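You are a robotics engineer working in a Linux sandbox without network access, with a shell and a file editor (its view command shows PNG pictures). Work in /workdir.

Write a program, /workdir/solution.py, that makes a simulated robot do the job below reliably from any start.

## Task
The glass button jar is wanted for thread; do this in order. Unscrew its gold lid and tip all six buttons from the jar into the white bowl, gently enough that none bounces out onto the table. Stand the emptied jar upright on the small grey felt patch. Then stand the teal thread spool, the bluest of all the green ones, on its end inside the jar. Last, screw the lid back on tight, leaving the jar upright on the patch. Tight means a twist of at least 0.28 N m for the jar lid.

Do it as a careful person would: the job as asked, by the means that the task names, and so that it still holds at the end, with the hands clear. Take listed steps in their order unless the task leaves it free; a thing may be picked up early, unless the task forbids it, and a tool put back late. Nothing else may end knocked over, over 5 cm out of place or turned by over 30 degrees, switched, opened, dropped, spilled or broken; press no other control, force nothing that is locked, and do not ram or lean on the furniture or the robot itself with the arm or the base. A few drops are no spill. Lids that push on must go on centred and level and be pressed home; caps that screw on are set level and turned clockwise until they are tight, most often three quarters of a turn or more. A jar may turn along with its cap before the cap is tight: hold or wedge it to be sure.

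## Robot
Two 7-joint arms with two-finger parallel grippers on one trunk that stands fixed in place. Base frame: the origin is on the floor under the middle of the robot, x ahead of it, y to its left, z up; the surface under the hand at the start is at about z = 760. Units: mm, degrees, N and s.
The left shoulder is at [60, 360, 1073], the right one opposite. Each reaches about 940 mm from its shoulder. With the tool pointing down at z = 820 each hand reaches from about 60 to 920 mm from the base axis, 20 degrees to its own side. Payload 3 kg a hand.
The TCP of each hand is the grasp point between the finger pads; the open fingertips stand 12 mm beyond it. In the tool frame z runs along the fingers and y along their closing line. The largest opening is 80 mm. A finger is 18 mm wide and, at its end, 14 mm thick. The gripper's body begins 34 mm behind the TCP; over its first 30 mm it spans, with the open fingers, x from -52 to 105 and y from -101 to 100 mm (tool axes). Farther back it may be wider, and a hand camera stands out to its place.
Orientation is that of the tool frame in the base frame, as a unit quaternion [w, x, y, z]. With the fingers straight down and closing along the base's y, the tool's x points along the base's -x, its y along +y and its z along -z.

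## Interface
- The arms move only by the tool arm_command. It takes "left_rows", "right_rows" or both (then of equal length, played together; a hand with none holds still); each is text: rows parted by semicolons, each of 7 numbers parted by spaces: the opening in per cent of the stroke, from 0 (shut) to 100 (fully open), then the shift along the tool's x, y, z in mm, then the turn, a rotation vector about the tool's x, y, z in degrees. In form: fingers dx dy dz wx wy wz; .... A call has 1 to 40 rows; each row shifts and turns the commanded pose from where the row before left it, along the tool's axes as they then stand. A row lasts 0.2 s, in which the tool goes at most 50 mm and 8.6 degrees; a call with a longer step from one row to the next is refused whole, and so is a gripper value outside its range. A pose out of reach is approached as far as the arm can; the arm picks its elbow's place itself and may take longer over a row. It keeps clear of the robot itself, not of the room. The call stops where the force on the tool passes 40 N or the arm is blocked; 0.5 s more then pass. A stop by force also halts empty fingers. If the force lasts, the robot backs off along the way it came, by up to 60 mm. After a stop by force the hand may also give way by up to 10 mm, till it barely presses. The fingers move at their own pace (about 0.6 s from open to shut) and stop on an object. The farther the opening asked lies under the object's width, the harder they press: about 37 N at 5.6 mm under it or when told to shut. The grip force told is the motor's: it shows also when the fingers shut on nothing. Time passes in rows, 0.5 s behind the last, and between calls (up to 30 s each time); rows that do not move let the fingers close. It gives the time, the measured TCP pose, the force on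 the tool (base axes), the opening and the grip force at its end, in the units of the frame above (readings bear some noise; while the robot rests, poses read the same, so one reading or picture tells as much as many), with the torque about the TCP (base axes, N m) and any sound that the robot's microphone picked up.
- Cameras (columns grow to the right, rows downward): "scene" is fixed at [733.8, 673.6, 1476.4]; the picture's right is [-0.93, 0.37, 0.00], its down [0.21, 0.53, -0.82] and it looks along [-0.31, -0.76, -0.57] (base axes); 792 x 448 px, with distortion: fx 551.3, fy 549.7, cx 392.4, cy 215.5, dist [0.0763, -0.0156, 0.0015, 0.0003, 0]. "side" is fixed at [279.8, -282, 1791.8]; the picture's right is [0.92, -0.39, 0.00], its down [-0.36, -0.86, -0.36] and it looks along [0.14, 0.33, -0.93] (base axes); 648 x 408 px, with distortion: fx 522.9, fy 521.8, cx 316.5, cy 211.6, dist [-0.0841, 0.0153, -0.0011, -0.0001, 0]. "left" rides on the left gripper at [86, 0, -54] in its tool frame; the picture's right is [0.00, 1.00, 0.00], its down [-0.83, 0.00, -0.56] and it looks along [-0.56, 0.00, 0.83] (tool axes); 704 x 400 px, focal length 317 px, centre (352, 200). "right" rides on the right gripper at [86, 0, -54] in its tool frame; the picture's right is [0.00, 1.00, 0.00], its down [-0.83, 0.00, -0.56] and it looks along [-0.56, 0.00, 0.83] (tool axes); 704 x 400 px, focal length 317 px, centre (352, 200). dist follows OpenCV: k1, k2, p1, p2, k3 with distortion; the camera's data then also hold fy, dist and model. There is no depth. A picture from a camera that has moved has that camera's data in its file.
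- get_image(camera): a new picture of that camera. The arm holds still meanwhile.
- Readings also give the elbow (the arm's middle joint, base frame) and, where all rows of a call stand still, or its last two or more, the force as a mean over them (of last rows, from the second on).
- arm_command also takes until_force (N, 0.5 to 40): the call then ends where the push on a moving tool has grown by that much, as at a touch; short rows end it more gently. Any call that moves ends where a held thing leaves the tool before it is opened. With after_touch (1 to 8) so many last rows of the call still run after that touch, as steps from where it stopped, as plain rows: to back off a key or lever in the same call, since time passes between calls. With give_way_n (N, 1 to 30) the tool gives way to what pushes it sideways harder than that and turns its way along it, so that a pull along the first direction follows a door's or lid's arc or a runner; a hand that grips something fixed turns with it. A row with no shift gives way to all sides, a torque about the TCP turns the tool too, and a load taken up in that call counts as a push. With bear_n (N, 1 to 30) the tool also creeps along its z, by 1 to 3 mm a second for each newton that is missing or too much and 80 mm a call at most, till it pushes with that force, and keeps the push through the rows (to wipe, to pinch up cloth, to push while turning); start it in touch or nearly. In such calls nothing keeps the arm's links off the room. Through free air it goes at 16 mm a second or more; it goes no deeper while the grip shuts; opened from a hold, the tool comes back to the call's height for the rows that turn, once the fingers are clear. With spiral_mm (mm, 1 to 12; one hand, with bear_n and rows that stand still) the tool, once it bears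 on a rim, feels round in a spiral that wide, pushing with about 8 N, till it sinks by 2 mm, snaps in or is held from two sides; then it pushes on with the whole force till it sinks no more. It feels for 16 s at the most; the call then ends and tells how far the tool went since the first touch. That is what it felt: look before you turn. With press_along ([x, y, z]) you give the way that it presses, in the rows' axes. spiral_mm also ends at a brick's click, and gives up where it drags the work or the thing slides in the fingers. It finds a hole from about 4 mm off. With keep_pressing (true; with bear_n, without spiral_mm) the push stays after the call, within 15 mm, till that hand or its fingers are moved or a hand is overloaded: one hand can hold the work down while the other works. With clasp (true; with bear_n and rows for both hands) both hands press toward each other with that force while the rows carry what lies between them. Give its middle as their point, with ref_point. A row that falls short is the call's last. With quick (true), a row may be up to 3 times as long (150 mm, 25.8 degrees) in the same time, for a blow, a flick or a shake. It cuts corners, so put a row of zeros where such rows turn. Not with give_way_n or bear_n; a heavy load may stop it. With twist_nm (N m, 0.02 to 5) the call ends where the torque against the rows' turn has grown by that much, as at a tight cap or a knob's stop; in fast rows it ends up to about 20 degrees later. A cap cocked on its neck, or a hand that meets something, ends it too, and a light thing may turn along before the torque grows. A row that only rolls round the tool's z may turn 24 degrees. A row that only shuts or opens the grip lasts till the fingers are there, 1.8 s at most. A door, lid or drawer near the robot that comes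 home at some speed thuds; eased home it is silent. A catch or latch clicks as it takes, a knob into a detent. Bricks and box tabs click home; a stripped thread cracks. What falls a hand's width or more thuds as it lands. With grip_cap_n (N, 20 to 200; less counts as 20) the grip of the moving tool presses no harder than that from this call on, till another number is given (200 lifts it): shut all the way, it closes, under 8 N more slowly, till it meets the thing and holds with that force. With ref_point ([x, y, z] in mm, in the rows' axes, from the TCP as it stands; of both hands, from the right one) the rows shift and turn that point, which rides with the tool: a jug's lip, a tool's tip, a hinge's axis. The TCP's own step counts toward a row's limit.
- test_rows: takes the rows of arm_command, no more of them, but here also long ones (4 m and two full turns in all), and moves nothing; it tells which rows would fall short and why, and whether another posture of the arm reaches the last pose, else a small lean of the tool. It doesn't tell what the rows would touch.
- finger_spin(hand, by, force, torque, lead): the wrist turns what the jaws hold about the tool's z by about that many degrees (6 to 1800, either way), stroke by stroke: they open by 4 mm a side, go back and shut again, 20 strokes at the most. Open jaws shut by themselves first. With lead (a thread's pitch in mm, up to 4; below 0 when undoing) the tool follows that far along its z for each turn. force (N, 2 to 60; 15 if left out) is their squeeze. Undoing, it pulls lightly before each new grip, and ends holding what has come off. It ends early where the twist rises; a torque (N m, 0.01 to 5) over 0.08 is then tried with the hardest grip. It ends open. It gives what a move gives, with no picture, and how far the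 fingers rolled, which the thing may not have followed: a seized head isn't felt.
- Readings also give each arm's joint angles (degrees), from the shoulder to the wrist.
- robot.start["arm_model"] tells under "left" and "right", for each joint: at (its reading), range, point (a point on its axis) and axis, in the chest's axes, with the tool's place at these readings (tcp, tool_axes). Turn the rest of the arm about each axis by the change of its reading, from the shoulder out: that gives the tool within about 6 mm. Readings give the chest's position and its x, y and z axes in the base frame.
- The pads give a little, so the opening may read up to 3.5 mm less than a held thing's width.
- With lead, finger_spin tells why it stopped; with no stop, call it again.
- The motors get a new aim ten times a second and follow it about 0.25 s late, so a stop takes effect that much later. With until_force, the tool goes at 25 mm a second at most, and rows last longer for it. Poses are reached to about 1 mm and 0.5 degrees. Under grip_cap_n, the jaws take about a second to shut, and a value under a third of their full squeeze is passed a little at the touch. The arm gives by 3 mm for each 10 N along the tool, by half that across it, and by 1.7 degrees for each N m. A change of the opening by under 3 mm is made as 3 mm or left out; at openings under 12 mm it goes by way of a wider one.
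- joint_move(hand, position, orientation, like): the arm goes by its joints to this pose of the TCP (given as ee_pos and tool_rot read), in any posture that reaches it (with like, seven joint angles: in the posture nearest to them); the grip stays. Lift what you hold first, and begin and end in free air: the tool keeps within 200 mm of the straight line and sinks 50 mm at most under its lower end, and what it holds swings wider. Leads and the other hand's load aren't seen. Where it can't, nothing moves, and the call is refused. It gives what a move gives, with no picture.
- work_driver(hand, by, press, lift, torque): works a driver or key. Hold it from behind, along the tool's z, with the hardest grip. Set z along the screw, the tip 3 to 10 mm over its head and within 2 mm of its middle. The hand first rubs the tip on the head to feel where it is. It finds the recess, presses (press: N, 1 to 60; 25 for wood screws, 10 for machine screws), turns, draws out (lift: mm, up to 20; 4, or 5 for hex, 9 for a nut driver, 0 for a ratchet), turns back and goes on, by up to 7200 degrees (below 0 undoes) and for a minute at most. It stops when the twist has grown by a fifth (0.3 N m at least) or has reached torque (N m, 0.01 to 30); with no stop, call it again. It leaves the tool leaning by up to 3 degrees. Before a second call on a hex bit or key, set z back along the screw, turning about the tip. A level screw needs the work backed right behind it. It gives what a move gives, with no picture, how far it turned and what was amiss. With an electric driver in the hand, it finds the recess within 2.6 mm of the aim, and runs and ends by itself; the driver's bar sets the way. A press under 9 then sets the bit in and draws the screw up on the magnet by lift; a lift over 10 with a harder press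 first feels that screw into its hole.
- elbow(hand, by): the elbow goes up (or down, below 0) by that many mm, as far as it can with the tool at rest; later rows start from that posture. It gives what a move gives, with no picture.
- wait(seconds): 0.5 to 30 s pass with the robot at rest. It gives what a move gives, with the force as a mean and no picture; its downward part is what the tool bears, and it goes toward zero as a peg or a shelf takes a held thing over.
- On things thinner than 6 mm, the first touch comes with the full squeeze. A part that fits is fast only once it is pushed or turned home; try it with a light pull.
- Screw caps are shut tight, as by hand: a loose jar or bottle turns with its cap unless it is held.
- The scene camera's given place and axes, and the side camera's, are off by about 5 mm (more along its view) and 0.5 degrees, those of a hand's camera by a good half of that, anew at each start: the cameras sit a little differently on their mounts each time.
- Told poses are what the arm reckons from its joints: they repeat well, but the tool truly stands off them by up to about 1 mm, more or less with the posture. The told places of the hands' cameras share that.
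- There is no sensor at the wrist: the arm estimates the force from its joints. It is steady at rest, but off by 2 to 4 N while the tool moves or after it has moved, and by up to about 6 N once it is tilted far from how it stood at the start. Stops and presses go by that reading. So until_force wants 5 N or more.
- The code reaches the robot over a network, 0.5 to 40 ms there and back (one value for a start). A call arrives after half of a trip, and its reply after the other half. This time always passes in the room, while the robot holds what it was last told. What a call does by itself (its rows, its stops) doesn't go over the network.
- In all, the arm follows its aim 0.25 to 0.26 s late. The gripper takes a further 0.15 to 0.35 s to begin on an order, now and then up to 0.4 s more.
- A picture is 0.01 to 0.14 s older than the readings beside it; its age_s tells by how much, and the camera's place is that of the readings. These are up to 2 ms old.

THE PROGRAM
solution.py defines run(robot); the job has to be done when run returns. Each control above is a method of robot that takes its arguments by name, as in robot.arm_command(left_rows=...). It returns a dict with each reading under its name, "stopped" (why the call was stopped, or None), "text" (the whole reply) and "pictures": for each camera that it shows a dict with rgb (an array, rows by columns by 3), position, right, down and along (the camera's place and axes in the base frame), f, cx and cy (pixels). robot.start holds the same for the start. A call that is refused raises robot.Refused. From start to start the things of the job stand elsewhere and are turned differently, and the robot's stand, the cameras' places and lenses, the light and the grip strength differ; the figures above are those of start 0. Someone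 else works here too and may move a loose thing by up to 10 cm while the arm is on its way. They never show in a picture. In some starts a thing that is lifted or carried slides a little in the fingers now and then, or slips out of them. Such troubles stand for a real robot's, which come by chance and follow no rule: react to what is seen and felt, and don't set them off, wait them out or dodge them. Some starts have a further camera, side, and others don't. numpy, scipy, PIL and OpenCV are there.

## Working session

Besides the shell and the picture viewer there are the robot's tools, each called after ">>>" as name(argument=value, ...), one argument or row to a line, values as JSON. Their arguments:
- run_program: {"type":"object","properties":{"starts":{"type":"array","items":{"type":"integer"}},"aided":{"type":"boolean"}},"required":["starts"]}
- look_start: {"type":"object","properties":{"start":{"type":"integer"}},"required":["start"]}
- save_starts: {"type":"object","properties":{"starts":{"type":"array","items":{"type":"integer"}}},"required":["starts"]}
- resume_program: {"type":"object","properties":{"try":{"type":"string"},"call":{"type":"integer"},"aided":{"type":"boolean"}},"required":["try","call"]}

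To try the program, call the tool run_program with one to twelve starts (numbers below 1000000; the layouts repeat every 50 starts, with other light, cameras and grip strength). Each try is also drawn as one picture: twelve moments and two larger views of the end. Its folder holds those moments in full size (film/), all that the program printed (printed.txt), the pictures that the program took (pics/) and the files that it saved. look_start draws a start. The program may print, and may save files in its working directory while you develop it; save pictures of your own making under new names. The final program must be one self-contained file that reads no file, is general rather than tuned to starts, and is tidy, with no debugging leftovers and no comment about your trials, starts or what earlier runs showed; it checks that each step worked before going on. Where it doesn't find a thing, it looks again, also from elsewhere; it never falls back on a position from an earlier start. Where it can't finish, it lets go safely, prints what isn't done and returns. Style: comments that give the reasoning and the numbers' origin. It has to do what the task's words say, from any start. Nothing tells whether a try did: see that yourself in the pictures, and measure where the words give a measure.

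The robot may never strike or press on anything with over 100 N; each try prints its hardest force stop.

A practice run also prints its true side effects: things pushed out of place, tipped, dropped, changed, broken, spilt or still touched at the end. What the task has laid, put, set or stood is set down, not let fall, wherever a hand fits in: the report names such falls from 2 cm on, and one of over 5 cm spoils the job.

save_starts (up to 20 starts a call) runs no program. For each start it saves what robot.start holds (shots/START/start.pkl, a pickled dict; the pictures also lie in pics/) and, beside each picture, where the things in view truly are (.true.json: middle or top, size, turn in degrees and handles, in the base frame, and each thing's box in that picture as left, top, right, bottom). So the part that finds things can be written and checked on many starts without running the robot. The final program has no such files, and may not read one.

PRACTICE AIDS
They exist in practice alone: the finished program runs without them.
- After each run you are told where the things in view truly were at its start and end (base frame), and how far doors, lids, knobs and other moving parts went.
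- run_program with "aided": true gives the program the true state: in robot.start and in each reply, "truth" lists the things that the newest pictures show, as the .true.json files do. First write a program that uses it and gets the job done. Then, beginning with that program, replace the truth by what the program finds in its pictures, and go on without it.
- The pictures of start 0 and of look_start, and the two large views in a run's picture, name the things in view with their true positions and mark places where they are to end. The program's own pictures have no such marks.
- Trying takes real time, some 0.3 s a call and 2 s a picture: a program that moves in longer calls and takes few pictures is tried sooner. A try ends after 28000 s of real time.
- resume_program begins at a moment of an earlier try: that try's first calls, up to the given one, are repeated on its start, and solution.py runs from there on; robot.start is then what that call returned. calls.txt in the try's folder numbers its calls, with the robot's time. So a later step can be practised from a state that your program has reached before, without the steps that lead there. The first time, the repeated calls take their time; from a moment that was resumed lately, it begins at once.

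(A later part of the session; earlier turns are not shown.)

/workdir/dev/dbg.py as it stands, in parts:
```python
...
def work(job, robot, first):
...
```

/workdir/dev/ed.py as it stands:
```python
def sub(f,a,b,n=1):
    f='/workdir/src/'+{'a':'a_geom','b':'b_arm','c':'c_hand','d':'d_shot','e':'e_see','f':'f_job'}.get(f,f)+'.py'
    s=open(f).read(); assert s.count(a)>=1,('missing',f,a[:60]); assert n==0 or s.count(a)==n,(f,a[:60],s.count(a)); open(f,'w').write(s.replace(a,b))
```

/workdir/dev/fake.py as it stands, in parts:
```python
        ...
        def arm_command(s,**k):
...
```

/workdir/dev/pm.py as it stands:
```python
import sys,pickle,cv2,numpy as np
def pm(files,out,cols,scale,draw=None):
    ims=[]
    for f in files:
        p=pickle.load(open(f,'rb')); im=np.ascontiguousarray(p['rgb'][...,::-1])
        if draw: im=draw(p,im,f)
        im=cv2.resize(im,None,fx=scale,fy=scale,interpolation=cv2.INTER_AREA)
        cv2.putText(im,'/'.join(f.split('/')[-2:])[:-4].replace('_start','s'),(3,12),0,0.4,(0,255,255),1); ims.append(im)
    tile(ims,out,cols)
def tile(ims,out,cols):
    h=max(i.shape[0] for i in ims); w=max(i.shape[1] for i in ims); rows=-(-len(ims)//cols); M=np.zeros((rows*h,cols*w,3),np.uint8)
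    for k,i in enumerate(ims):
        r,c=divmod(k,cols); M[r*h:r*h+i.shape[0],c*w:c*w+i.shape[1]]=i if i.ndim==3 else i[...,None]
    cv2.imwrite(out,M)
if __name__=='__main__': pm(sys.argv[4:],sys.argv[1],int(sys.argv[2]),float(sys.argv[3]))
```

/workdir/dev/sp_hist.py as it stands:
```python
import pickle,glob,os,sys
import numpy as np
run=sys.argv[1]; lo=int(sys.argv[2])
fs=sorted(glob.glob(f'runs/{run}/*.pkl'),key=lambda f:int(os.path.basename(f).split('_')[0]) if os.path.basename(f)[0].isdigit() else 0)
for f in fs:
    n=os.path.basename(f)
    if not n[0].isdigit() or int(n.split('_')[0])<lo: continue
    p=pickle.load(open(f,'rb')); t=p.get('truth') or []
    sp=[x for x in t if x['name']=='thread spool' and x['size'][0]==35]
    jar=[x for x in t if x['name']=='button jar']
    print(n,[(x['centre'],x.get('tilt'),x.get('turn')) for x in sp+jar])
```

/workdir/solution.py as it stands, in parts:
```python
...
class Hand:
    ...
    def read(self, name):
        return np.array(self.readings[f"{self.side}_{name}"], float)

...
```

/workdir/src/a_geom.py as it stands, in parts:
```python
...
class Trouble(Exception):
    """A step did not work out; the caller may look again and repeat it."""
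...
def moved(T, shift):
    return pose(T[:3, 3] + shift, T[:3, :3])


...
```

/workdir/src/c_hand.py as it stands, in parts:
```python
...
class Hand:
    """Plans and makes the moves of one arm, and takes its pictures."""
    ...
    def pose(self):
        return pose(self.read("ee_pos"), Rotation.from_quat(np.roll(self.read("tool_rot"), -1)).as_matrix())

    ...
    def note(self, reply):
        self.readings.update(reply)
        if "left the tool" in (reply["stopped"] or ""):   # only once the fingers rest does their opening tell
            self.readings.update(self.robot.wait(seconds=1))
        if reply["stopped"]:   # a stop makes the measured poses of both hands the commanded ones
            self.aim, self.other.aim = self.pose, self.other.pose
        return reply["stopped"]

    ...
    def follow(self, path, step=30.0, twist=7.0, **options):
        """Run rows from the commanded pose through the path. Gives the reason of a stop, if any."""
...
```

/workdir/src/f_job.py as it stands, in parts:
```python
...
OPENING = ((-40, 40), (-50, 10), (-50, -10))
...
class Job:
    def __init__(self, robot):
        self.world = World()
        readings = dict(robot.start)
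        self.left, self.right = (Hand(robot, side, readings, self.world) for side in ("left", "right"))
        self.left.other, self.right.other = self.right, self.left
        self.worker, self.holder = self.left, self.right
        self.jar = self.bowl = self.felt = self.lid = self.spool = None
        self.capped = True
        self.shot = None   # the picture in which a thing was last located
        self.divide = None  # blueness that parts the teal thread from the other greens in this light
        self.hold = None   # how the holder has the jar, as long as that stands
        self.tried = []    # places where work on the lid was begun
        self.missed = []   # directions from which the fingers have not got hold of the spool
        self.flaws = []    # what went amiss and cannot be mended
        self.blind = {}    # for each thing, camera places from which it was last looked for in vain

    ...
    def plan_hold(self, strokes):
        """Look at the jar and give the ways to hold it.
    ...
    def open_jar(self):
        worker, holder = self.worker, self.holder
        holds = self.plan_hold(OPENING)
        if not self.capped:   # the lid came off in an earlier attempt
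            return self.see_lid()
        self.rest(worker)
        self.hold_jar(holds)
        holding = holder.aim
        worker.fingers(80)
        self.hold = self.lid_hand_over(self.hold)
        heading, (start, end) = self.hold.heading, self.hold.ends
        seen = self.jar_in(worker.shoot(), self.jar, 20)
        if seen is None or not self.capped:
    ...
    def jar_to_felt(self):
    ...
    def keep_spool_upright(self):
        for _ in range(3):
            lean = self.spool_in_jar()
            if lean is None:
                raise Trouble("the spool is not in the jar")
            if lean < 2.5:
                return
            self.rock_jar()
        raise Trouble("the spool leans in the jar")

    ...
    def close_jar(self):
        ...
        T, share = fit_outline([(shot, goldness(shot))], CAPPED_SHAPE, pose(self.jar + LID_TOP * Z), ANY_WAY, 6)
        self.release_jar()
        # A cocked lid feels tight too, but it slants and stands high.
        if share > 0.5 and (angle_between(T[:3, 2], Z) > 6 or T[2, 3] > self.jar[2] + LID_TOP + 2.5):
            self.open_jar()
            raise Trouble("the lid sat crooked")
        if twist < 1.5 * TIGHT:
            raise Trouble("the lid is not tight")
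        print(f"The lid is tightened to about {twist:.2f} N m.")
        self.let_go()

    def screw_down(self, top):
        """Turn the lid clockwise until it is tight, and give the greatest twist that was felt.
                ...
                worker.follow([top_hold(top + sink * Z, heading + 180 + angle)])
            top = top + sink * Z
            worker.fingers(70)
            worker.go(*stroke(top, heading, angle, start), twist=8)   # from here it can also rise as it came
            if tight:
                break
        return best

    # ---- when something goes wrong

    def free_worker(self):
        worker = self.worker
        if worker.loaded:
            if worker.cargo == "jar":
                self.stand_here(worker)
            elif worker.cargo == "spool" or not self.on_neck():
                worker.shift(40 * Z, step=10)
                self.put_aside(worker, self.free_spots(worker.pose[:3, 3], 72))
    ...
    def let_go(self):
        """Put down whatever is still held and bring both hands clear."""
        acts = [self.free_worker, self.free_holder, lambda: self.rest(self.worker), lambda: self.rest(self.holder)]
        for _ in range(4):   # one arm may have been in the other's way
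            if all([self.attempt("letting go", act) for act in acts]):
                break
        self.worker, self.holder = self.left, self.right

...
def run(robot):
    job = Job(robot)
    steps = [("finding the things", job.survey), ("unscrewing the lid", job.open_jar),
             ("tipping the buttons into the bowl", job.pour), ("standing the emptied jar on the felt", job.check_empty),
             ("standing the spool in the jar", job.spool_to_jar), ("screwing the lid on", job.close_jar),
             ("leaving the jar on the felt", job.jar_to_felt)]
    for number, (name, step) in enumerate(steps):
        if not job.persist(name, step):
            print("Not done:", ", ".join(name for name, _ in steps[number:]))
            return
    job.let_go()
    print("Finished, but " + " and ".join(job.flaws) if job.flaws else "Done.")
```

```bash
cd /workdir && sed -n 90,140p dev/dbg.py
```

```text
        else: setattr(owner, name, g)
    def state_of(j):
        d = {k: tuple(v._replace(holder=None)) if isinstance(v, Hold) else v for k, v in j.__dict__.items() if k not in ('left', 'right', 'world', 'robot', 'worker', 'holder')}
        hands = {h.side: {k: v for k, v in h.__dict__.items() if k not in ('robot', 'other', 'world', 'readings', 'arm')} for h in (j.left, j.right)}
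        return d, hands, j.world.__dict__, dict(arm_model=robot.start.get('arm_model'), **{'chest position': robot.start.get('chest position')})
    for name, f in list(Job.__dict__.items()):
        if callable(f) and name not in QUIET and not name.startswith('__'): trace(Job, name, name in BRIEF)
    for name in ('rank', 'fingers', 'feel', 'try_travel'): trace(Hand, name, True)
    for name in GLOBALS:
        if name in globals(): trace(globals(), name, True)
    shoot = Hand.shoot
    def shoot2(h):
        s = shoot(h); r = S['last']; p = dict(r['pictures'][h.side])
        p.update(truth=r.get('truth'), tcp=h.pose, other=h.other.pose, other_opening=float(h.other.read('opening')), gains=h.gains, corr=np.eye(4) if h.correction is None else h.correction, opening=float(h.read('opening')), margin=4 if h.correction is None else 2, held=h.held, other_held=h.other.held)
        name = '%03d_%s_%s.pkl' % (S['calls'], [x for x in S['stack'] if x not in ('locate',)][-1] if S['stack'] else 'x', h.side)
        pickle.dump(p, open(name, 'wb')); log('shot', name); return s
    Hand.shoot = shoot2
    proxy = P()
    try:
        if RESUME:
            d, hands, world, start = pickle.load(open(RESUME[0], 'rb'))
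            S['calls'] = int(os.path.basename(RESUME[0]).split('_')[1])
            first = pickle.load(open('/workdir/dev/pics0.pkl', 'rb'))
            P.start = dict(robot.start, **{k: v for k, v in start.items() if v is not None}, pictures=first)
            robot.start.update({k: v for k, v in start.items() if v is not None})
            job = Job(proxy); job.__dict__.update(d); job.world.__dict__.update(world); job.hold = job.hold and Hold(*job.hold)
            for h in (job.left, job.right): h.__dict__.update(hands[h.side])
            if EXTRA: return EXTRA(job, proxy)
            work(job, proxy, RESUME[1])
        else: _real_run(proxy)
    except Exception:
        print(traceback.format_exc()[-900:]); log(traceback.format_exc())
QUIET = ('attempt', 'persist', 'on_felt', 'set_jar', 'set_lid', 'set_spool', 'set_bowl', 'level_paths', 'over_mouth', 'into_mouth', 'free_spots', 'jar_in', 'locate')
BRIEF = ('spool_grips',)
GLOBALS = ('find_lid', 'find_ring', 'find_bowl', 'find_felt', 'find_spool', 'camera_correction', 'bluest_green', 'fit_outline')
def work(job, robot, first):
    global Job
    keep = Job
    class Skip:
        def __init__(s, r): s.on = False
        def __getattr__(s, k):
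            f = getattr(job, k)
            def g():
                if k == first: s.on = True
                if s.on: return f()
            return g if k in ('survey', 'open_jar', 'pour', 'check_empty', 'jar_to_felt', 'spool_to_jar', 'close_jar') else f
    Job = Skip
    _real_run(robot)
```

```bash
cd /workdir && sed -i "s/'bluest_green', 'fit_outline')/'bluest_green', 'fit_outline', 'spool_stirred')/" dev/dbg.py && ./mk d runs/071_start181/state_254_close_jar.st close_jar && python3 -c "import ast;ast.parse(open('solution.py').read())"
```

```text
2432 solution.py
```

>>> resume_program(
  try="071_start181",
  call=254,
  aided=true,
)

```text
start 181: the program ran to its end; ended at 521 s after 94 calls; force stops 0; side effects: none; picture: runs/072_start181/film.png
truly, at the start (base frame, mm): button jar middle [304.0, 53.0, 809.0], turned 111.0 degrees; damping bowl middle [361.0, -239.0, 786.0], turned -34.0 degrees; button middle [299.0, 66.0, 766.0], turned 111.0 degrees; button middle [290.0, 55.0, 769.0], turned -129.0 degrees; button middle [313.0, 64.0, 769.0], turned -49.0 degrees; felt patch middle [424.0, 489.0, 761.0], turned -153.0 degrees; thread spool middle [758.0, 189.0, 778.0], turned 31.0 degrees; snap press lever middle [762.0, -160.0, 1070.0], turned to -0.0 degrees (shut 0.0, open 32.0); moss green thread spool middle [568.0, 328.0, 775.0], turned 34.0 degrees; forest green thread spool middle [596.0, 345.0, 775.0], turned 33.0 degrees; lint roller middle [619.0, 446.0, 785.0], turned 1.0 degrees; handwheel middle [705.0, 631.0, 975.0], turned to -0.0 degrees (shut 0.0, open 360.0); press ram middle [822.0, -160.0, 922.0], slid to -0.0 (shut 0.0, open 39.0); forest green thread spool middle [601.0, 244.0, 775.0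], turned 33.0 degrees; forest green thread spool middle [628.0, 258.0, 775.0], turned 33.0 degrees; taped forest green thread spool middle [654.0, 276.0, 776.0], turned 33.0 degrees
truly, at the end (base frame, mm): button jar middle [429.0, 475.0, 812.0], turned -105.0 degrees; damping bowl middle [361.0, -239.0, 786.0], turned -34.0 degrees; button middle [375.0, -256.0, 773.0], turned 8.0 degrees; button middle [386.0, -250.0, 773.0], turned -33.0 degrees; button middle [362.0, -258.0, 772.0], turned 110.0 degrees; button middle [352.0, -222.0, 769.0], turned -117.0 degrees; button middle [376.0, -224.0, 771.0], turned -163.0 degrees; button middle [370.0, -234.0, 772.0], turned -111.0 degrees; felt patch middle [424.0, 489.0, 761.0], turned -154.0 degrees; thread spool middle [429.0, 474.0, 795.0], turned -107.0 degrees; jar lid middle [429.0, 475.0, 857.0], turned 14.0 degrees; stitch length dial middle [644.0, 701.0, 978.0], turned to -20.0 degrees (shut -60.0, open 60.0)
truly, parts that move: snap press lever turns from 0 (shut) to 32 (open) degrees: -0 at the start, -0 to -0 on the way, -0 at the end; handwheel turns from 0 (shut) to 360 (open) degrees: -0 at the start, -0 to -0 on the way, -0 at the end; press ram slides from 0 (shut) to 39 (open) mm: -0 at the start, -0 to -0 on the way, -0 at the end; stitch length dial turns from -60 (shut) to 60 (open) degrees: -20 at the start, -20 to -20 on the way, -20 at the end; stitch pattern dial turns from -60 (shut) to 60 (open) degrees: -60 at the start, -60 to -60 on the way, -60 at the end; lint roller drum turns from 0 (shut) to 360 (open) degrees: 0 at the start, 0 to 0 on the way, 0 at the end; power switch slides from 0 (shut) to 22 (open) mm: 0 at the start, 0 to 0 on the way, 0 at the end; bobbin winder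 shaft turns from 0 (shut) to 360 (open) degrees: 0 at the start, 0 to 0 on the way, 0 at the end
The lid is tightened to about 0.65 N m.
Done.
```

```bash
cd /workdir && grep -n "spool_stirred" runs/072_start181/log.txt; cat mk; cat > dev/x_topple.py <<'E'
def EXTRA(job, robot):
    shut, side, N = Hand.shut_on, side_hold, [0]
    def side2(jar, heading, back=0.0):
        T = side(jar, heading, back)
        return moved(T, OFF * T[:3, 1]) if N[0] == 0 else T
    def shut2(h, width):
        if width > 60 and N[0] == 0:
            N[0] = 1; h.grip = 0.0; h.follow([h.aim])
        else: shut(h, width)
    Hand.shut_on = shut2; globals()['side_hold'] = side2
    work(job, robot, 'close_jar')
OFF = 3.0
E
./mk d runs/071_start181/state_254_close_jar.st close_jar dev/x_topple.py
```

```text
110: 296  435.1   spool_stirred . [429.  476.4 763. ] -> 0.00  
#!/bin/bash
# ./mk            final program;  ./mk d  with debug wrapper;  ./mk d STATEFILE STEP [extra.py]  resume
cd /workdir
python3 - "$@" <<'P'
import sys,glob
s='\n\n'.join(open(f).read().rstrip('\n')+'\n' for f in sorted(glob.glob('src/*.py')))
a=sys.argv[1:]
if a:
    s+=open('dev/dbg.py').read()
    if len(a)>2: s+='\nRESUME=(%r,%r)\n'%('/workdir/'+a[1],a[2])
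    if len(a)>3: s+=open(a[3]).read()
    if len(a)==2: s+=open(a[1]).read()
open('solution.py','w').write(s)
compile(s,'solution.py','exec')
P
python3 -m pyflakes solution.py 2>/dev/null | grep -v "imported but\|redefinition" ; wc -l solution.py
2444 solution.py
```

>>> resume_program(
  try="071_start181",
  call=254,
  aided=true,
)

```text
start 181: the program ran to its end; ended at 578 s after 130 calls; force stops 0; side effects: none; picture: runs/073_start181/film.png
truly, at the start (base frame, mm): button jar middle [304.0, 53.0, 809.0], turned 111.0 degrees; damping bowl middle [361.0, -239.0, 786.0], turned -34.0 degrees; button middle [299.0, 66.0, 766.0], turned 111.0 degrees; button middle [290.0, 55.0, 769.0], turned -129.0 degrees; button middle [313.0, 64.0, 769.0], turned -49.0 degrees; felt patch middle [424.0, 489.0, 761.0], turned -153.0 degrees; thread spool middle [758.0, 189.0, 778.0], turned 31.0 degrees; snap press lever middle [762.0, -160.0, 1070.0], turned to -0.0 degrees (shut 0.0, open 32.0); moss green thread spool middle [568.0, 328.0, 775.0], turned 34.0 degrees; forest green thread spool middle [596.0, 345.0, 775.0], turned 33.0 degrees; lint roller middle [619.0, 446.0, 785.0], turned 1.0 degrees; handwheel middle [705.0, 631.0, 975.0], turned to -0.0 degrees (shut 0.0, open 360.0); press ram middle [822.0, -160.0, 922.0], slid to -0.0 (shut 0.0, open 39.0); forest green thread spool middle [601.0, 244.0, 775.0], turned 33.0 degrees; forest green thread spool middle [628.0, 258.0, 775.0], turned 33.0 degrees; taped forest green thread spool middle [654.0, 276.0, 776.0], turned 33.0 degrees
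truly, at the end (base frame, mm): button jar middle [420.0, 491.0, 812.0], turned 149.0 degrees; damping bowl middle [361.0, -239.0, 786.0], turned -34.0 degrees; button middle [375.0, -256.0, 773.0], turned 8.0 degrees; button middle [386.0, -250.0, 773.0], turned -33.0 degrees; button middle [362.0, -258.0, 772.0], turned 110.0 degrees; button middle [352.0, -222.0, 769.0], turned -117.0 degrees; button middle [376.0, -224.0, 771.0], turned -163.0 degrees; button middle [370.0, -234.0, 772.0], turned -111.0 degrees; felt patch middle [424.0, 489.0, 761.0], turned -153.0 degrees; thread spool middle [419.0, 490.0, 795.0], turned 148.0 degrees; jar lid middle [420.0, 491.0, 857.0], turned 135.0 degrees; stitch length dial middle [644.0, 701.0, 978.0], turned to -20.0 degrees (shut -60.0, open 60.0)
truly, parts that move: snap press lever turns from 0 (shut) to 32 (open) degrees: -0 at the start, -0 to -0 on the way, -0 at the end; handwheel turns from 0 (shut) to 360 (open) degrees: -0 at the start, -0 to -0 on the way, -0 at the end; press ram slides from 0 (shut) to 39 (open) mm: -0 at the start, -0 to -0 on the way, -0 at the end; stitch length dial turns from -60 (shut) to 60 (open) degrees: -20 at the start, -20 to -20 on the way, -20 at the end; stitch pattern dial turns from -60 (shut) to 60 (open) degrees: -60 at the start, -60 to -60 on the way, -60 at the end; lint roller drum turns from 0 (shut) to 360 (open) degrees: 0 at the start, 0 to 0 on the way, 0 at the end; bobbin winder shaft turns from 0 (shut) to 360 (open) degrees: 0 at the start, 0 to 0 on the way, 0 at the end; bobbin winder lever slides from 0 (shut) to 20 (open) mm: 0 at the start, 0 to 0 on the way, 0 at the end
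The lid is tightened to about 0.66 N m.
Done.
```

```bash
cd /workdir && grep -n "spool_stirred" runs/073_start181/log.txt; ./lg 073_start181 286 390 | grep -v "find_\|shot" | cut -c1-200; python3 dev/sp_hist.py 073_start181 286 | cut -c1-150
```

```text
329: 316  468.4   spool_stirred . [487.4 239.  760. ] -> 0.00  
 290 435.6 descend left T[384.5 266.5 775.8] z[21 -37 -91] 3
 291 437.5 left.feel T[384.5 266.5 775.8] z[21 -37 -91] -> False T[384.5 267.1 775.6] z[21 -37 -91] 
 291 437.5 take left lid T[384.9 265.8 775.]  54
 293 441.8 lid_hand_over [5]
 299 450.1 <lid_hand_over -> [5] 
 299 450.1 hold_jar [10]
 300 451.6 right.fingers 80 opening 79.8 
 306 460.1 right.feel T[474.2 159.3 813.] z[17 98 -14] -> False T[474. 160. 813.6] z[17 98 -14] 
 308 462.0 right.feel T[480.3 193.9 813.] z[17 98 -14] -> False T[480.3 193.4 812.2] z[17 98 -14] 
 309 462.0 descend right T[487. 233. 813.] z[17 98 -14]
 310 464.8 right.feel T[487. 233. 813.] z[17 98 -14] -> False T[487.4 232.9 814.1] z[17 98 -14] 
 312 465.6 take right jar T[485.1 239.4 760.]  64
 313 467.2 <hold_jar -> . 
 313 467.2 lid_hand_over [5]
 315 468.4 <lid_hand_over -> [5] 
 316 468.4 spool_stirred . [487.4 239. 760.] -> 0 
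 316 468.4 seat_lid 
 316 468.4 see_jar_in_hand 
 317 468.4 <see_jar_in_hand -> . 
 323 475.2 STOP arm_command stopped in row 16 (left hand): the force on the tool changed by as much as was asked; the commanded pose now lies on the r
 323 475.2 left.feel T[485.6 239.1 859.1] z[21 -36 -91] -> True T[485.6 239.7 864.8] z[20 -36 -91] 
 323 475.2 <seat_lid -> [487. 238.9 864.7] 
 324 476.4 left.fingers 70 opening 69.7 
 324 476.4 screw_down [487. 238.9 864.7]
 325 477.1 grip_lid [487. 238.9 864.7]
 325 477.1 take left lid T[487. 238.9 864.7]  54
 326 479.4 <grip_lid -> [486.8 238.8 864.7] 
 328 484.4 left.fingers 70 opening 69.7 
 330 489.2 grip_lid [486.8 238.8 863.8]
 330 489.2 take left lid T[486.8 238.8 863.8]  54
 331 491.6 <grip_lid -> [486.4 238.6 863.8] 
 333 496.4 left.fingers 70 opening 69.7 
 335 501.2 grip_lid [486.4 238.6 862.9]
 335 501.2 take left lid T[486.4 238.6 862.9]  54
 336 503.3 <grip_lid -> [486.4 238.6 862.9] 
 338 508.4 left.fingers 70 opening 69.9 
 340 513.2 grip_lid [486.4 238.6 862.1]
 340 513.2 take left lid T[486.4 238.6 862.1]  54
 341 515.1 <grip_lid -> [486.7 238.8 862.1] 
 342 517.0 STOP arm_command stopped in row 6 (left hand): the torque grew by the amount asked; the commanded pose is now the measured one F [2.3, 2.9,
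 345 519.8 left.fingers 70 opening 70.2 
 346 521.9 <screw_down -> 0.66 
 347 522.8 left.fingers 80 opening 80.1 
 349 524.1 release_jar 
 350 525.3 right.fingers 80 opening 80.1 
 352 532.4 let_go 
 352 532.4 free_worker 
 352 532.4 free_holder 
 357 541.3 jar_to_felt 
 357 541.3 see_felt 
 359 543.1 <see_felt [422.9 491.1 763.] err [-1.1 2.1] 
 359 543.1 see_jar 
 361 545.1 <see_jar [485.1 239.8 760.] err [-1.9 2.8] 
 361 545.1 shift_jar ([422.9 491.1 763.])
 362 545.9 left.fingers 80 opening 80.1 
 366 550.1 descend left T[486.5 241.1 862.] z[0 -17 -98]
 367 552.2 left.feel T[486.5 241.1 862.] z[0 -17 -98] -> False T[486.1 241.4 861.5] z[0 -17 -98] 
 368 552.9 take left jar T[486.5 240.8 760.]  54
 370 557.2 carry_jar left ([422.9 491.1 763.])
 372 561.5 set_down left T[423.2 491.3 864.4] z[-17 -5 -98]
 374 566.4 STOP arm_command stopped in row 18 (left hand): the force on the tool changed by as much as was asked; the commanded pose now lies on the r
 374 566.4 left.feel T[423.2 491.3 849.4] z[-17 -5 -98] -> True T[423.4 491.5 864.5] z[-17 -5 -98] 
 375 567.5 left.fingers 79 opening 79.3 
 375 567.5 <carry_jar -> True 
 376 568.6 see_felt 
 378 569.6 <see_felt [424.9 491.1 763.] err [0.9 2.1] 
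 378 569.6 see_jar 
 380 571.0 <see_jar [421.5 493.1 763.] err [1.5 2.1] 
 380 571.0 let_go 
 380 571.0 free_worker 
 380 571.0 free_holder 
289_pick_lid_left.pkl [([485.0, 237.0, 792.0], 0, None), ([485.0, 238.0, 809.0], 0, None)]
305_hold_jar_right.pkl [([485.0, 237.0, 792.0], 0, None), ([485.0, 238.0, 809.0], 0, None)]
307_hold_jar_right.pkl [([485.0, 237.0, 792.0], 0, None), ([485.0, 238.0, 809.0], 0, None)]
309_hold_jar_right.pkl [([485.0, 237.0, 792.0], 0, None), ([485.0, 238.0, 809.0], 0, None)]
312_hold_jar_right.pkl [([485.0, 237.0, 792.0], 0, None), ([485.0, 238.0, 809.0], 0, None)]
316_close_jar_right.pkl [([487.0, 236.0, 792.0], 0, None), ([487.0, 237.0, 809.0], 0, None)]
317_see_jar_in_hand_right.pkl [([487.0, 236.0, 792.0], 0, None), ([487.0, 237.0, 809.0], 0, None)]
320_seat_lid_right.pkl [([487.0, 236.0, 792.0], 0, None), ([487.0, 237.0, 809.0], 0, None)]
322_seat_lid_right.pkl [([487.0, 236.0, 792.0], 0, None), ([487.0, 237.0, 809.0], 0, None)]
349_close_jar_right.pkl [([487.0, 236.0, 792.0], 0, None), ([487.0, 237.0, 809.0], 0, None)]
359_see_felt_left.pkl [([487.0, 236.0, 792.0], 0, None), ([487.0, 237.0, 809.0], 0, None)]
361_see_jar_left.pkl [([487.0, 236.0, 792.0], 0, None), ([487.0, 237.0, 809.0], 0, None)]
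365_shift_jar_left.pkl [([487.0, 236.0, 792.0], 0, None), ([487.0, 237.0, 809.0], 0, None)]
378_see_felt_left.pkl [([419.0, 490.0, 795.0], 0, None), ([420.0, 491.0, 812.0], 0, None)]
380_see_jar_left.pkl [([419.0, 490.0, 795.0], 0, None), ([420.0, 491.0, 812.0], 0, None)]
```

```bash
cd /workdir && python3 - <<'E'
exec(open('dev/ed.py').read())
sub('f','''        self.capped = True
        self.shot = None ''','''        self.capped = self.tight = True
        self.jolted = False   # whether the jar has slipped from the fingers since the spool was last seen
        self.shot = None ''')
sub('f','''        holds = self.plan_hold(OPENING)
''','''        holds = self.plan_hold(OPENING)
        self.tight = False
''')
sub('f','''            if lean < 2.5:
                return
''','''            if lean < 2.5:
                self.jolted = False
                return
''')
sub('f','''        print(f"The lid is tightened to about {twist:.2f} N m.")
        self.let_go()
''','''        print(f"The lid is tightened to about {twist:.2f} N m.")
        self.tight = True
        self.let_go()
''')
sub('f','''    # ---- when something goes wrong
''','''    def leave_jar(self):
        """See that the closed jar stands on the felt. The lid hides the spool, so after a slip it comes off again."""
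        if self.jolted and self.capped:
            self.open_jar()
        if not self.tight:
            self.close_jar()
        self.jar_to_felt()

    # ---- when something goes wrong
''')
sub('f','''        acts = [self.free_worker,''','''        self.jolted |= any(hand.cargo == "jar" and not hand.loaded for hand in (self.left, self.right))
        acts = [self.free_worker,''')
sub('f','''("leaving the jar on the felt", job.jar_to_felt)''','''("leaving the jar on the felt", job.leave_jar)''')
E
sed -i "s/'spool_to_jar', 'close_jar') else f/'spool_to_jar', 'close_jar', 'leave_jar') else f/" dev/dbg.py
cat > dev/x_topple.py <<'E'
def EXTRA(job, robot):
    shut, N = Hand.shut_on, [0]
    def shut2(h, width):
        shut(h, width)
        if width > 60 and 'close_jar' == DBG['stack'][-3] and N[0] < 3:
            d = [(0, 0, 14), (0, 14, 0), (0, 0, -14)][N[0]]; N[0] += 1
            v = np.array(d, float); w = h.pose[:3, :3] @ v; w[2] = 0; v = h.pose[:3, :3].T @ w
            r = lambda s: '0 %.2f %.2f %.2f 0 0 0' % tuple(s * v)
            h.note(robot.arm_command(**{h.side + '_rows': '; '.join([r(1), r(-2), r(2), r(-1), r(0), r(0), r(0)])}))
    Hand.shut_on = shut2
    work(job, robot, 'close_jar')
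E
ls runs/071_start183/*.st; ./mk d runs/071_start183/state_*_close_jar.st close_jar dev/x_topple.py
```

```text
runs/071_start183/state_0_survey.st
runs/071_start183/state_116_pour.st
runs/071_start183/state_133_check_empty.st
runs/071_start183/state_156_spool_to_jar.st
runs/071_start183/state_227_close_jar.st
runs/071_start183/state_315_jar_to_felt.st
runs/071_start183/state_64_open_jar.st
2456 solution.py
```

>>> resume_program(
  try="071_start183",
  call=227,
  aided=true,
)

```text
start 183: the program ran to its end; ended at 840 s after 336 calls; force stops 0; side effects: none; picture: runs/074_start183/film.png
truly, at the start (base frame, mm): button jar middle [417.0, 5.0, 809.0], turned -5.0 degrees; damping bowl middle [325.0, -238.0, 786.0], turned -80.0 degrees; button middle [431.0, 4.0, 766.0], turned -5.0 degrees; button middle [411.0, 17.0, 766.0], turned 35.0 degrees; button middle [409.0, -6.0, 766.0], turned 75.0 degrees; button middle [425.0, 16.0, 769.0], turned 115.0 degrees; button middle [403.0, 6.0, 769.0], turned 155.0 degrees; button middle [423.0, -8.0, 769.0], turned -165.0 degrees; felt patch middle [308.0, 248.0, 761.0], turned 77.0 degrees; thread spool middle [708.0, 139.0, 778.0], turned 31.0 degrees; snap press lever middle [712.0, -210.0, 1070.0], turned to -0.0 degrees (shut 0.0, open 32.0); press ram middle [772.0, -210.0, 922.0], slid to -0.0 (shut 0.0, open 39.0); moss green thread spool middle [518.0, 278.0, 775.0], turned 34.0 degrees; jar lid middle [417.0, 5.0, 854.0], turned -5.0 degrees; sticky tape roll middle [642.0, -283.0, 805.0], turned -8.0 degrees; forest green thread spool middle [546.0, 295.0, 775.0], turned 33.0 degrees
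truly, at the end (base frame, mm): button jar middle [299.0, 247.0, 812.0], turned -119.0 degrees; damping bowl middle [325.0, -238.0, 786.0], turned -80.0 degrees; button middle [321.0, -242.0, 774.0], turned 141.0 degrees; button middle [328.0, -224.0, 772.0], turned 114.0 degrees; button middle [339.0, -225.0, 769.0], turned -93.0 degrees; button middle [320.0, -258.0, 772.0], turned 7.0 degrees; button middle [317.0, -221.0, 769.0], turned 2.0 degrees; button middle [329.0, -256.0, 769.0], turned 169.0 degrees; felt patch middle [303.0, 249.0, 761.0], turned 77.0 degrees; thread spool middle [289.0, 251.0, 795.0], turned -67.0 degrees; stitch length dial middle [594.0, 651.0, 978.0], turned to -20.0 degrees (shut -60.0, open 60.0); jar lid middle [299.0, 247.0, 857.0], turned 126.0 degrees; handwheel middle [655.0, 581.0, 975.0], turned to -0.0 degrees (shut 0.0, open 360.0); stitch pattern dial middle [594.0, 651.0, 895.0], turned to -60.0 degrees (shut -60.0, open 60.0); linen square middle [504.0, -573.0, 773.0], its own corners [[370.0, -452.0, 773.0], [378.0, -689.0, 774.0], [621.0, -686.0, 773.0], [614.0, -449.0, 774.0]], 100% lying open; pressing mat middle [500.0, -570.0, 766.0], turned -89.0 degrees
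truly, parts that move: snap press lever turns from 0 (shut) to 32 (open) degrees: -0 at the start, -0 to -0 on the way, -0 at the end; press ram slides from 0 (shut) to 39 (open) mm: -0 at the start, -0 to -0 on the way, -0 at the end; handwheel turns from 0 (shut) to 360 (open) degrees: -0 at the start, -0 to -0 on the way, -0 at the end; stitch length dial turns from -60 (shut) to 60 (open) degrees: -20 at the start, -20 to -20 on the way, -20 at the end; stitch pattern dial turns from -60 (shut) to 60 (open) degrees: -60 at the start, -60 to -60 on the way, -60 at the end; lint roller drum turns from 0 (shut) to 360 (open) degrees: 0 at the start, 0 to 0 on the way, 0 at the end
While screwing the lid on: the grip on the jar toppled the spool
While screwing the lid on: the grip on the jar toppled the spool
The lid is tightened to about 0.69 N m.
Done.
```

```bash
cd /workdir && grep -n "spool_stirred\|<spool_in_jar" runs/074_start183/log.txt | cut -c1-150; python3 dev/sp_hist.py 074_start183 227 | grep "close_jar\|spool_in_jar\|see_felt" | cut -c1-150;  python3 dev/pm.py /tmp/m.png 4 0.55 $(for f in $(ls runs/074_start183/*close_jar*.pkl); do echo $f; done)
```

```text
26: 233  346.8     <spool_in_jar -> 0.33  
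123: 272  391.9   spool_stirred . [309.6 248.8 763. ] -> 211.75  
170: 295  425.5     <spool_in_jar -> 5.87  
258: 335  492.8     <spool_in_jar -> 1.07  
356: 371  535.9   spool_stirred . [309.6 249.1 763. ] -> 141.25  
403: 394  570.9     <spool_in_jar -> 7.33  
491: 433  636.4     <spool_in_jar -> 1.06  
802: 484  707.8   spool_stirred . [448.6 201.4 760. ] -> 0.00  
233_spool_in_jar_left.pkl [([310.0, 248.0, 795.0], 0, None), ([310.0, 248.0, 812.0], 0, None)]
272_close_jar_left.pkl [([310.0, 254.0, 795.0], 13, None), ([309.0, 249.0, 812.0], 0, None)]
295_spool_in_jar_left.pkl [([310.0, 255.0, 795.0], 13, None), ([309.0, 249.0, 812.0], 0, None)]
335_spool_in_jar_left.pkl [([319.0, 254.0, 795.0], 0, None), ([310.0, 249.0, 812.0], 0, None)]
371_close_jar_left.pkl [([308.0, 254.0, 795.0], 19, None), ([309.0, 249.0, 812.0], 0, None)]
394_spool_in_jar_left.pkl [([308.0, 254.0, 795.0], 19, None), ([310.0, 249.0, 812.0], 0, None)]
433_spool_in_jar_left.pkl [([320.0, 253.0, 795.0], 0, None), ([311.0, 249.0, 812.0], 0, None)]
484_close_jar_right.pkl [([458.0, 205.0, 792.0], 0, None), ([449.0, 201.0, 809.0], 0, None)]
524_close_jar_right.pkl [([459.0, 204.0, 792.0], 0, None), ([450.0, 201.0, 809.0], 0, None)]
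537_see_felt_left.pkl [([459.0, 204.0, 792.0], 0, None), ([450.0, 201.0, 809.0], 0, None)]
558_see_felt_left.pkl [([289.0, 251.0, 795.0], 0, None), ([299.0, 247.0, 812.0], 0, None)]
```

View /tmp/m.png

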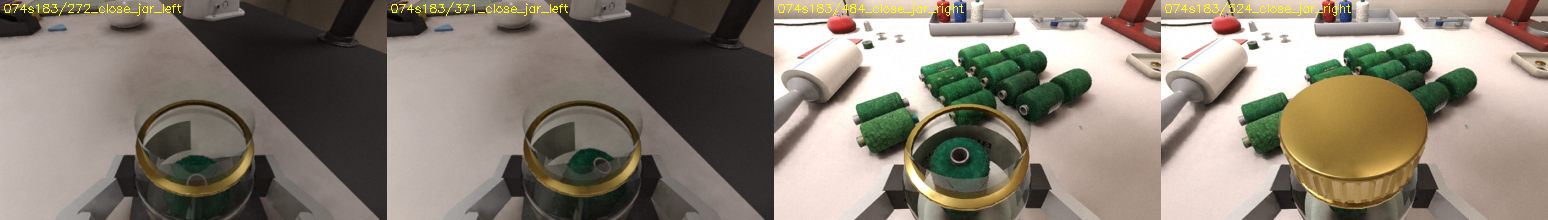

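```bash
cd /workdir && ls runs/074_start183/*.st runs/073_start181/*.st; cat > dev/x_jolt.py <<'E'
def EXTRA(job, robot):
    # drop the closed jar once, as a slip would
    carry, N = Job.carry_jar, [0]
    def carry2(j, hand, places):
        if N[0] == 0:
            N[0] = 1; hand.grip = 100.0; hand.follow([hand.aim]); raise Trouble('dropped')
        return carry(j, hand, places)
    Job.carry_jar = carry2
    work(job, robot, 'leave_jar')
E
./mk d $(ls runs/074_start183/state_*_leave_jar.st) leave_jar dev/x_jolt.py
```

```text
runs/073_start181/state_254_close_jar.st
runs/073_start181/state_357_jar_to_felt.st
runs/074_start183/state_227_close_jar.st
runs/074_start183/state_288_close_jar.st
runs/074_start183/state_387_close_jar.st
runs/074_start183/state_534_leave_jar.st
2454 solution.py
```

>>> resume_program(
  try="074_start183",
  call=534,
  aided=true,
)

```text
start 183: the program ran to its end; ended at 840 s after 27 calls; force stops 0; side effects: none; picture: runs/075_start183/film.png
truly, at the start (base frame, mm): button jar middle [417.0, 5.0, 809.0], turned -5.0 degrees; damping bowl middle [325.0, -238.0, 786.0], turned -80.0 degrees; button middle [431.0, 4.0, 766.0], turned -5.0 degrees; button middle [411.0, 17.0, 766.0], turned 35.0 degrees; button middle [409.0, -6.0, 766.0], turned 75.0 degrees; button middle [425.0, 16.0, 769.0], turned 115.0 degrees; button middle [403.0, 6.0, 769.0], turned 155.0 degrees; button middle [423.0, -8.0, 769.0], turned -165.0 degrees; felt patch middle [308.0, 248.0, 761.0], turned 77.0 degrees; thread spool middle [708.0, 139.0, 778.0], turned 31.0 degrees; snap press lever middle [712.0, -210.0, 1070.0], turned to -0.0 degrees (shut 0.0, open 32.0); press ram middle [772.0, -210.0, 922.0], slid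 to -0.0 (shut 0.0, open 39.0); moss green thread spool middle [518.0, 278.0, 775.0], turned 34.0 degrees; jar lid middle [417.0, 5.0, 854.0], turned -5.0 degrees; sticky tape roll middle [642.0, -283.0, 805.0], turned -8.0 degrees; forest green thread spool middle [546.0, 295.0, 775.0], turned 33.0 degrees
truly, at the end (base frame, mm): button jar middle [468.0, 206.0, 809.0], turned 156.0 degrees; damping bowl middle [325.0, -238.0, 786.0], turned -80.0 degrees; button middle [321.0, -242.0, 774.0], turned 141.0 degrees; button middle [328.0, -224.0, 772.0], turned 114.0 degrees; button middle [339.0, -225.0, 769.0], turned -93.0 degrees; button middle [320.0, -258.0, 772.0], turned 7.0 degrees; button middle [317.0, -221.0, 769.0], turned 2.0 degrees; button middle [329.0, -256.0, 769.0], turned 169.0 degrees; felt patch middle [307.0, 247.0, 761.0], turned 77.0 degrees; thread spool middle [470.0, 215.0, 792.0], turned -152.0 degrees; stitch length dial middle [594.0, 651.0, 978.0], turned to -20.0 degrees (shut -60.0, open 60.0); handwheel middle [655.0, 581.0, 975.0], turned to -0.0 degrees (shut 0.0, open 360.0); stitch pattern dial middle [594.0, 651.0, 895.0], turned to -60.0 degrees (shut -60.0, open 60.0); linen square middle [504.0, -573.0, 773.0], its own corners [[370.0, -452.0, 773.0], [378.0, -689.0, 774.0], [621.0, -686.0, 773.0], [614.0, -449.0, 774.0]], 100% lying open; pressing mat middle [500.0, -570.0, 766.0], turned -89.0 degrees; felt patch middle [521.0, 485.0, 761.0], turned -85.0 degrees
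truly, parts that move: snap press lever turns from 0 (shut) to 32 (open) degrees: -0 at the start, -0 to -0 on the way, -0 at the end; press ram slides from 0 (shut) to 39 (open) mm: -0 at the start, -0 to -0 on the way, -0 at the end; stitch length dial turns from -60 (shut) to 60 (open) degrees: -20 at the start, -20 to -20 on the way, -20 at the end; handwheel turns from 0 (shut) to 360 (open) degrees: -0 at the start, -0 to -0 on the way, -0 at the end; stitch pattern dial turns from -60 (shut) to 60 (open) degrees: -60 at the start, -60 to -60 on the way, -60 at the end
While leaving the jar on the felt: dropped
While letting go: the jar found nothing to stand on
While letting go: the left arm fell short
While letting go: the left arm fell short
While letting go: the left arm fell short
Not done: leaving the jar on the felt
```

```bash
cd /workdir && sed -i "s/hand.follow(\[hand.aim\]); raise/hand.follow([hand.aim]); hand.width = 200; raise/" dev/x_jolt.py && ./mk d $(ls runs/074_start183/state_*_leave_jar.st) leave_jar dev/x_jolt.py
```

```text
2454 solution.py
```

>>> resume_program(
  try="074_start183",
  call=534,
  aided=true,
)

```text
start 183: the program ran to its end; ended at 1217 s after 263 calls; force stops 0; side effects: none; picture: runs/076_start183/film.png
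truly, at the start (base frame, mm): button jar middle [417.0, 5.0, 809.0], turned -5.0 degrees; damping bowl middle [325.0, -238.0, 786.0], turned -80.0 degrees; button middle [431.0, 4.0, 766.0], turned -5.0 degrees; button middle [411.0, 17.0, 766.0], turned 35.0 degrees; button middle [409.0, -6.0, 766.0], turned 75.0 degrees; button middle [425.0, 16.0, 769.0], turned 115.0 degrees; button middle [403.0, 6.0, 769.0], turned 155.0 degrees; button middle [423.0, -8.0, 769.0], turned -165.0 degrees; felt patch middle [308.0, 248.0, 761.0], turned 77.0 degrees; thread spool middle [708.0, 139.0, 778.0], turned 31.0 degrees; snap press lever middle [712.0, -210.0, 1070.0], turned to -0.0 degrees (shut 0.0, open 32.0); press ram middle [772.0, -210.0, 922.0], slid to -0.0 (shut 0.0, open 39.0); moss green thread spool middle [518.0, 278.0, 775.0], turned 34.0 degrees; jar lid middle [417.0, 5.0, 854.0], turned -5.0 degrees; sticky tape roll middle [642.0, -283.0, 805.0], turned -8.0 degrees; forest green thread spool middle [546.0, 295.0, 775.0], turned 33.0 degrees
truly, at the end (base frame, mm): button jar middle [305.0, 246.0, 812.0], turned 51.0 degrees; damping bowl middle [325.0, -238.0, 786.0], turned -80.0 degrees; button middle [321.0, -242.0, 774.0], turned 141.0 degrees; button middle [328.0, -224.0, 772.0], turned 114.0 degrees; button middle [339.0, -225.0, 769.0], turned -93.0 degrees; button middle [320.0, -258.0, 772.0], turned 7.0 degrees; button middle [317.0, -221.0, 769.0], turned 2.0 degrees; button middle [329.0, -256.0, 769.0], turned 169.0 degrees; felt patch middle [307.0, 247.0, 761.0], turned 77.0 degrees; thread spool middle [314.0, 241.0, 795.0], turned 110.0 degrees; stitch length dial middle [594.0, 651.0, 978.0], turned to -20.0 degrees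 (shut -60.0, open 60.0); jar lid middle [305.0, 246.0, 857.0], turned 53.0 degrees; handwheel middle [655.0, 581.0, 975.0], turned to -0.0 degrees (shut 0.0, open 360.0); stitch pattern dial middle [594.0, 651.0, 895.0], turned to -60.0 degrees (shut -60.0, open 60.0); linen square middle [504.0, -573.0, 773.0], its own corners [[370.0, -452.0, 773.0], [378.0, -689.0, 774.0], [621.0, -686.0, 773.0], [614.0, -449.0, 774.0]], 100% lying open; pressing mat middle [500.0, -570.0, 766.0], turned -89.0 degrees
truly, parts that move: snap press lever turns from 0 (shut) to 32 (open) degrees: -0 at the start, -0 to -0 on the way, -0 at the end; press ram slides from 0 (shut) to 39 (open) mm: -0 at the start, -0 to -0 on the way, -0 at the end; stitch length dial turns from -60 (shut) to 60 (open) degrees: -20 at the start, -20 to -20 on the way, -20 at the end; handwheel turns from 0 (shut) to 360 (open) degrees: -0 at the start, -0 to -0 on the way, -0 at the end; stitch pattern dial turns from -60 (shut) to 60 (open) degrees: -60 at the start, -60 to -60 on the way, -60 at the end; lint roller drum turns from 0 (shut) to 360 (open) degrees: 0 at the start, 0 to 0 on the way, 0 at the end
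While leaving the jar on the felt: dropped
While leaving the jar on the felt: the right arm was stopped: stopped (right hand): the held thing left the tool; the commanded pose is now the measured one
The lid is tightened to about 0.84 N m.
While leaving the jar on the felt: the jar cannot be carried there
Done.
```

```bash
cd /workdir && ./lg 076_start183 534 800 | grep -v "find_\|shot\|fingers\|grip_lid\|take \|feel\|see_\|descend" | cut -c1-190; python3 dev/sp_hist.py 076_start183 534 | grep "close_jar\|spool_in_jar\|see_felt\|open_jar\|in_hand" | cut -c1-150
```

```text
 534 0.0 leave_jar 
 534 0.0 jar_to_felt 
 539 796.2 shift_jar ([306. 244.6 763.])
 548 808.0 !! shift_jar dropped
 548 808.0 !! jar_to_felt dropped
 548 808.0 !! leave_jar dropped
 548 808.0 let_go 
 548 808.0 free_worker 
 550 809.9 free_holder 
 552 813.0 leave_jar 
 552 813.0 open_jar 
 552 813.0 plan_hold ((-40,40),(-50,10),(-50,-10))
 554 815.0 holds [452. 199.1 760.] ((-40,40),(-50,10),(-50,-10))
 554 815.0 <holds -> [11] 
 554 815.0 <plan_hold -> [11] 
 555 817.8 hold_jar [11]
 571 839.3 <hold_jar -> . 
 572 840.1 lid_hand_over [5]
 577 847.3 <lid_hand_over -> [5] 
 600 911.6 lid_spots 
 600 911.6 holds [306. 244.6 763.] ((40,-40),(10,-50),(-10,-50))
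 600 911.6 <holds -> [8] 
 600 911.6 <lid_spots -> [20] 
 600 911.6 put_aside left [20]
 601 914.7 set_down left T[479.9 45. 775.2] z[-36 21 -91]
 603 919.9 STOP arm_command stopped in row 18 (left hand): the force on the tool changed by as much as was asked; the commanded pose now lies on the r
 605 922.1 close_jar 
 606 924.1 STOP joint_move stopped (right hand): the held thing left the tool; the commanded pose is now the measured one F [-2.6, -3.1, 1.8] [-0.7, 0
 607 925.6 !! rest the right arm was stopped: stopped (right hand): the held thing left the tool; the commanded pose is now the measured one
 607 925.6 !! close_jar the right arm was stopped: stopped (right hand): the held thing left the tool; the commanded pose is now the measured one
 607 925.6 !! leave_jar the right arm was stopped: stopped (right hand): the held thing left the tool; the commanded pose is now the measured one
 607 925.6 let_go 
 607 925.6 free_worker 
 608 926.7 free_holder 
 617 941.6 leave_jar 
 617 941.6 close_jar 
 622 947.6 keep_spool_upright 
 622 947.6 spool_in_jar 
 626 949.9 <spool_in_jar -> 7.24 
 626 949.9 rock_jar 
 626 949.9 plan_hold ()
 628 951.2 holds [415.9 162.1 760.] ()
 628 951.2 <holds -> [10] 
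 628 951.2 <plan_hold -> [10] 
 630 955.2 hold_jar [10]
 645 975.6 <hold_jar -> . 
 645 975.6 lift_jar 
 647 976.8 jar_is_firm 
 647 976.8 <jar_is_firm -> True 
 652 993.3 stand_here right
 652 993.3 set_down right T[411.5 161.7 815.1] z[97 17 -16]
 654 998.6 STOP arm_command stopped in row 19 (right hand): the force on the tool changed by as much as was asked; the commanded pose now lies on the 
 655 999.9 release_jar 
 662 1014.8 spool_in_jar 
 667 1020.9 <spool_in_jar -> 0.72 
 667 1020.9 plan_hold ((40,-40),(10,-50),(-10,-50))
 669 1022.1 holds [417.6 162.6 760.] ((40,-40),(10,-50),(-10,-50))
 669 1022.1 <holds -> [8] 
 669 1022.1 <plan_hold -> [8] 
 669 1022.1 pick_lid 
 680 1037.7 lid_hand_over [5]
 682 1039.6 <lid_hand_over -> [5] 
 682 1039.6 hold_jar [8]
 696 1057.1 <hold_jar -> . 
 696 1057.1 lid_hand_over [5]
 699 1060.0 <lid_hand_over -> [5] 
 700 1060.0 spool_stirred . [418.4 162.8 760.] -> 0 
 700 1060.0 seat_lid 
 707 1067.6 STOP arm_command stopped in row 18 (left hand): the force on the tool changed by as much as was asked; the commanded pose now lies on the 
 707 1067.6 <seat_lid -> [417.8 161.7 865.3] 
 708 1068.6 screw_down [417.8 161.7 865.3]
 726 1113.1 STOP arm_command stopped in row 6 (left hand): the torque grew by the amount asked; the commanded pose is now the measured one F [0.2, -1.
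 733 1120.3 <screw_down -> 0.84 
 736 1123.5 release_jar 
 739 1131.9 let_go 
 739 1131.9 free_worker 
 739 1131.9 free_holder 
 746 1144.4 jar_to_felt 
 751 1149.9 shift_jar ([306. 244.6 763.])
 760 1162.1 carry_jar left ([306. 244.6 763.])
 760 1162.1 <carry_jar -> False 
 760 1162.1 !! shift_jar the jar cannot be carried there
 760 1162.1 !! jar_to_felt the jar cannot be carried there
 760 1162.1 !! leave_jar the jar cannot be carried there
 760 1162.1 let_go 
 760 1162.1 free_worker 
 760 1162.1 stand_here left
 760 1162.1 set_down left T[419.8 162.2 864.7] z[-15 -8 -99]
 762 1167.3 STOP arm_command stopped in row 19 (left hand): the force on the tool changed by as much as was asked; the commanded pose now lies on the 
 764 1169.5 free_holder 
 767 1174.8 leave_jar 
 767 1174.8 jar_to_felt 
 771 1178.8 shift_jar ([306. 244.6 763.])
 781 1193.0 carry_jar left ([306. 244.6 763.])
 783 1196.5 set_down left T[306.8 244.4 864.4] z[-37 21 -91]
 785 1201.4 STOP arm_command stopped in row 18 (left hand): the force on the tool changed by as much as was asked; the commanded pose now lies on the 
 786 1202.5 <carry_jar -> True 
 794 1211.5 let_go 
 794 1211.5 free_worker 
 795 1212.7 free_holder 
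537_see_felt_left.pkl [([462.0, 204.0, 792.0], 0, None), ([453.0, 201.0, 809.0], 0, None)]
578_open_jar_left.pkl [([462.0, 204.0, 792.0], 0, None), ([453.0, 201.0, 809.0], 0, None)]
626_spool_in_jar_left.pkl [([417.0, 165.0, 792.0], 19, None), ([417.0, 164.0, 809.0], 0, None)]
647_see_jar_in_hand_right.pkl [([418.0, 164.0, 814.0], 19, None), ([418.0, 163.0, 831.0], 0, None)]
652_see_jar_in_hand_right.pkl [([428.0, 169.0, 814.0], 1, None), ([419.0, 164.0, 831.0], 1, None)]
667_spool_in_jar_left.pkl [([428.0, 169.0, 792.0], 0, None), ([419.0, 164.0, 809.0], 0, None)]
700_close_jar_right.pkl [([428.0, 168.0, 792.0], 0, None), ([420.0, 163.0, 809.0], 0, None)]
701_see_jar_in_hand_right.pkl [([428.0, 168.0, 792.0], 0, None), ([420.0, 163.0, 809.0], 0, None)]
736_close_jar_right.pkl [([429.0, 168.0, 792.0], 0, None), ([420.0, 163.0, 809.0], 0, None)]
749_see_felt_left.pkl [([428.0, 168.0, 792.0], 0, None), ([420.0, 163.0, 809.0], 0, None)]
769_see_felt_left.pkl [([429.0, 168.0, 792.0], 0, None), ([421.0, 163.0, 809.0], 0, None)]
792_see_felt_left.pkl [([314.0, 241.0, 795.0], 0, None), ([305.0, 246.0, 812.0], 0, None)]
```

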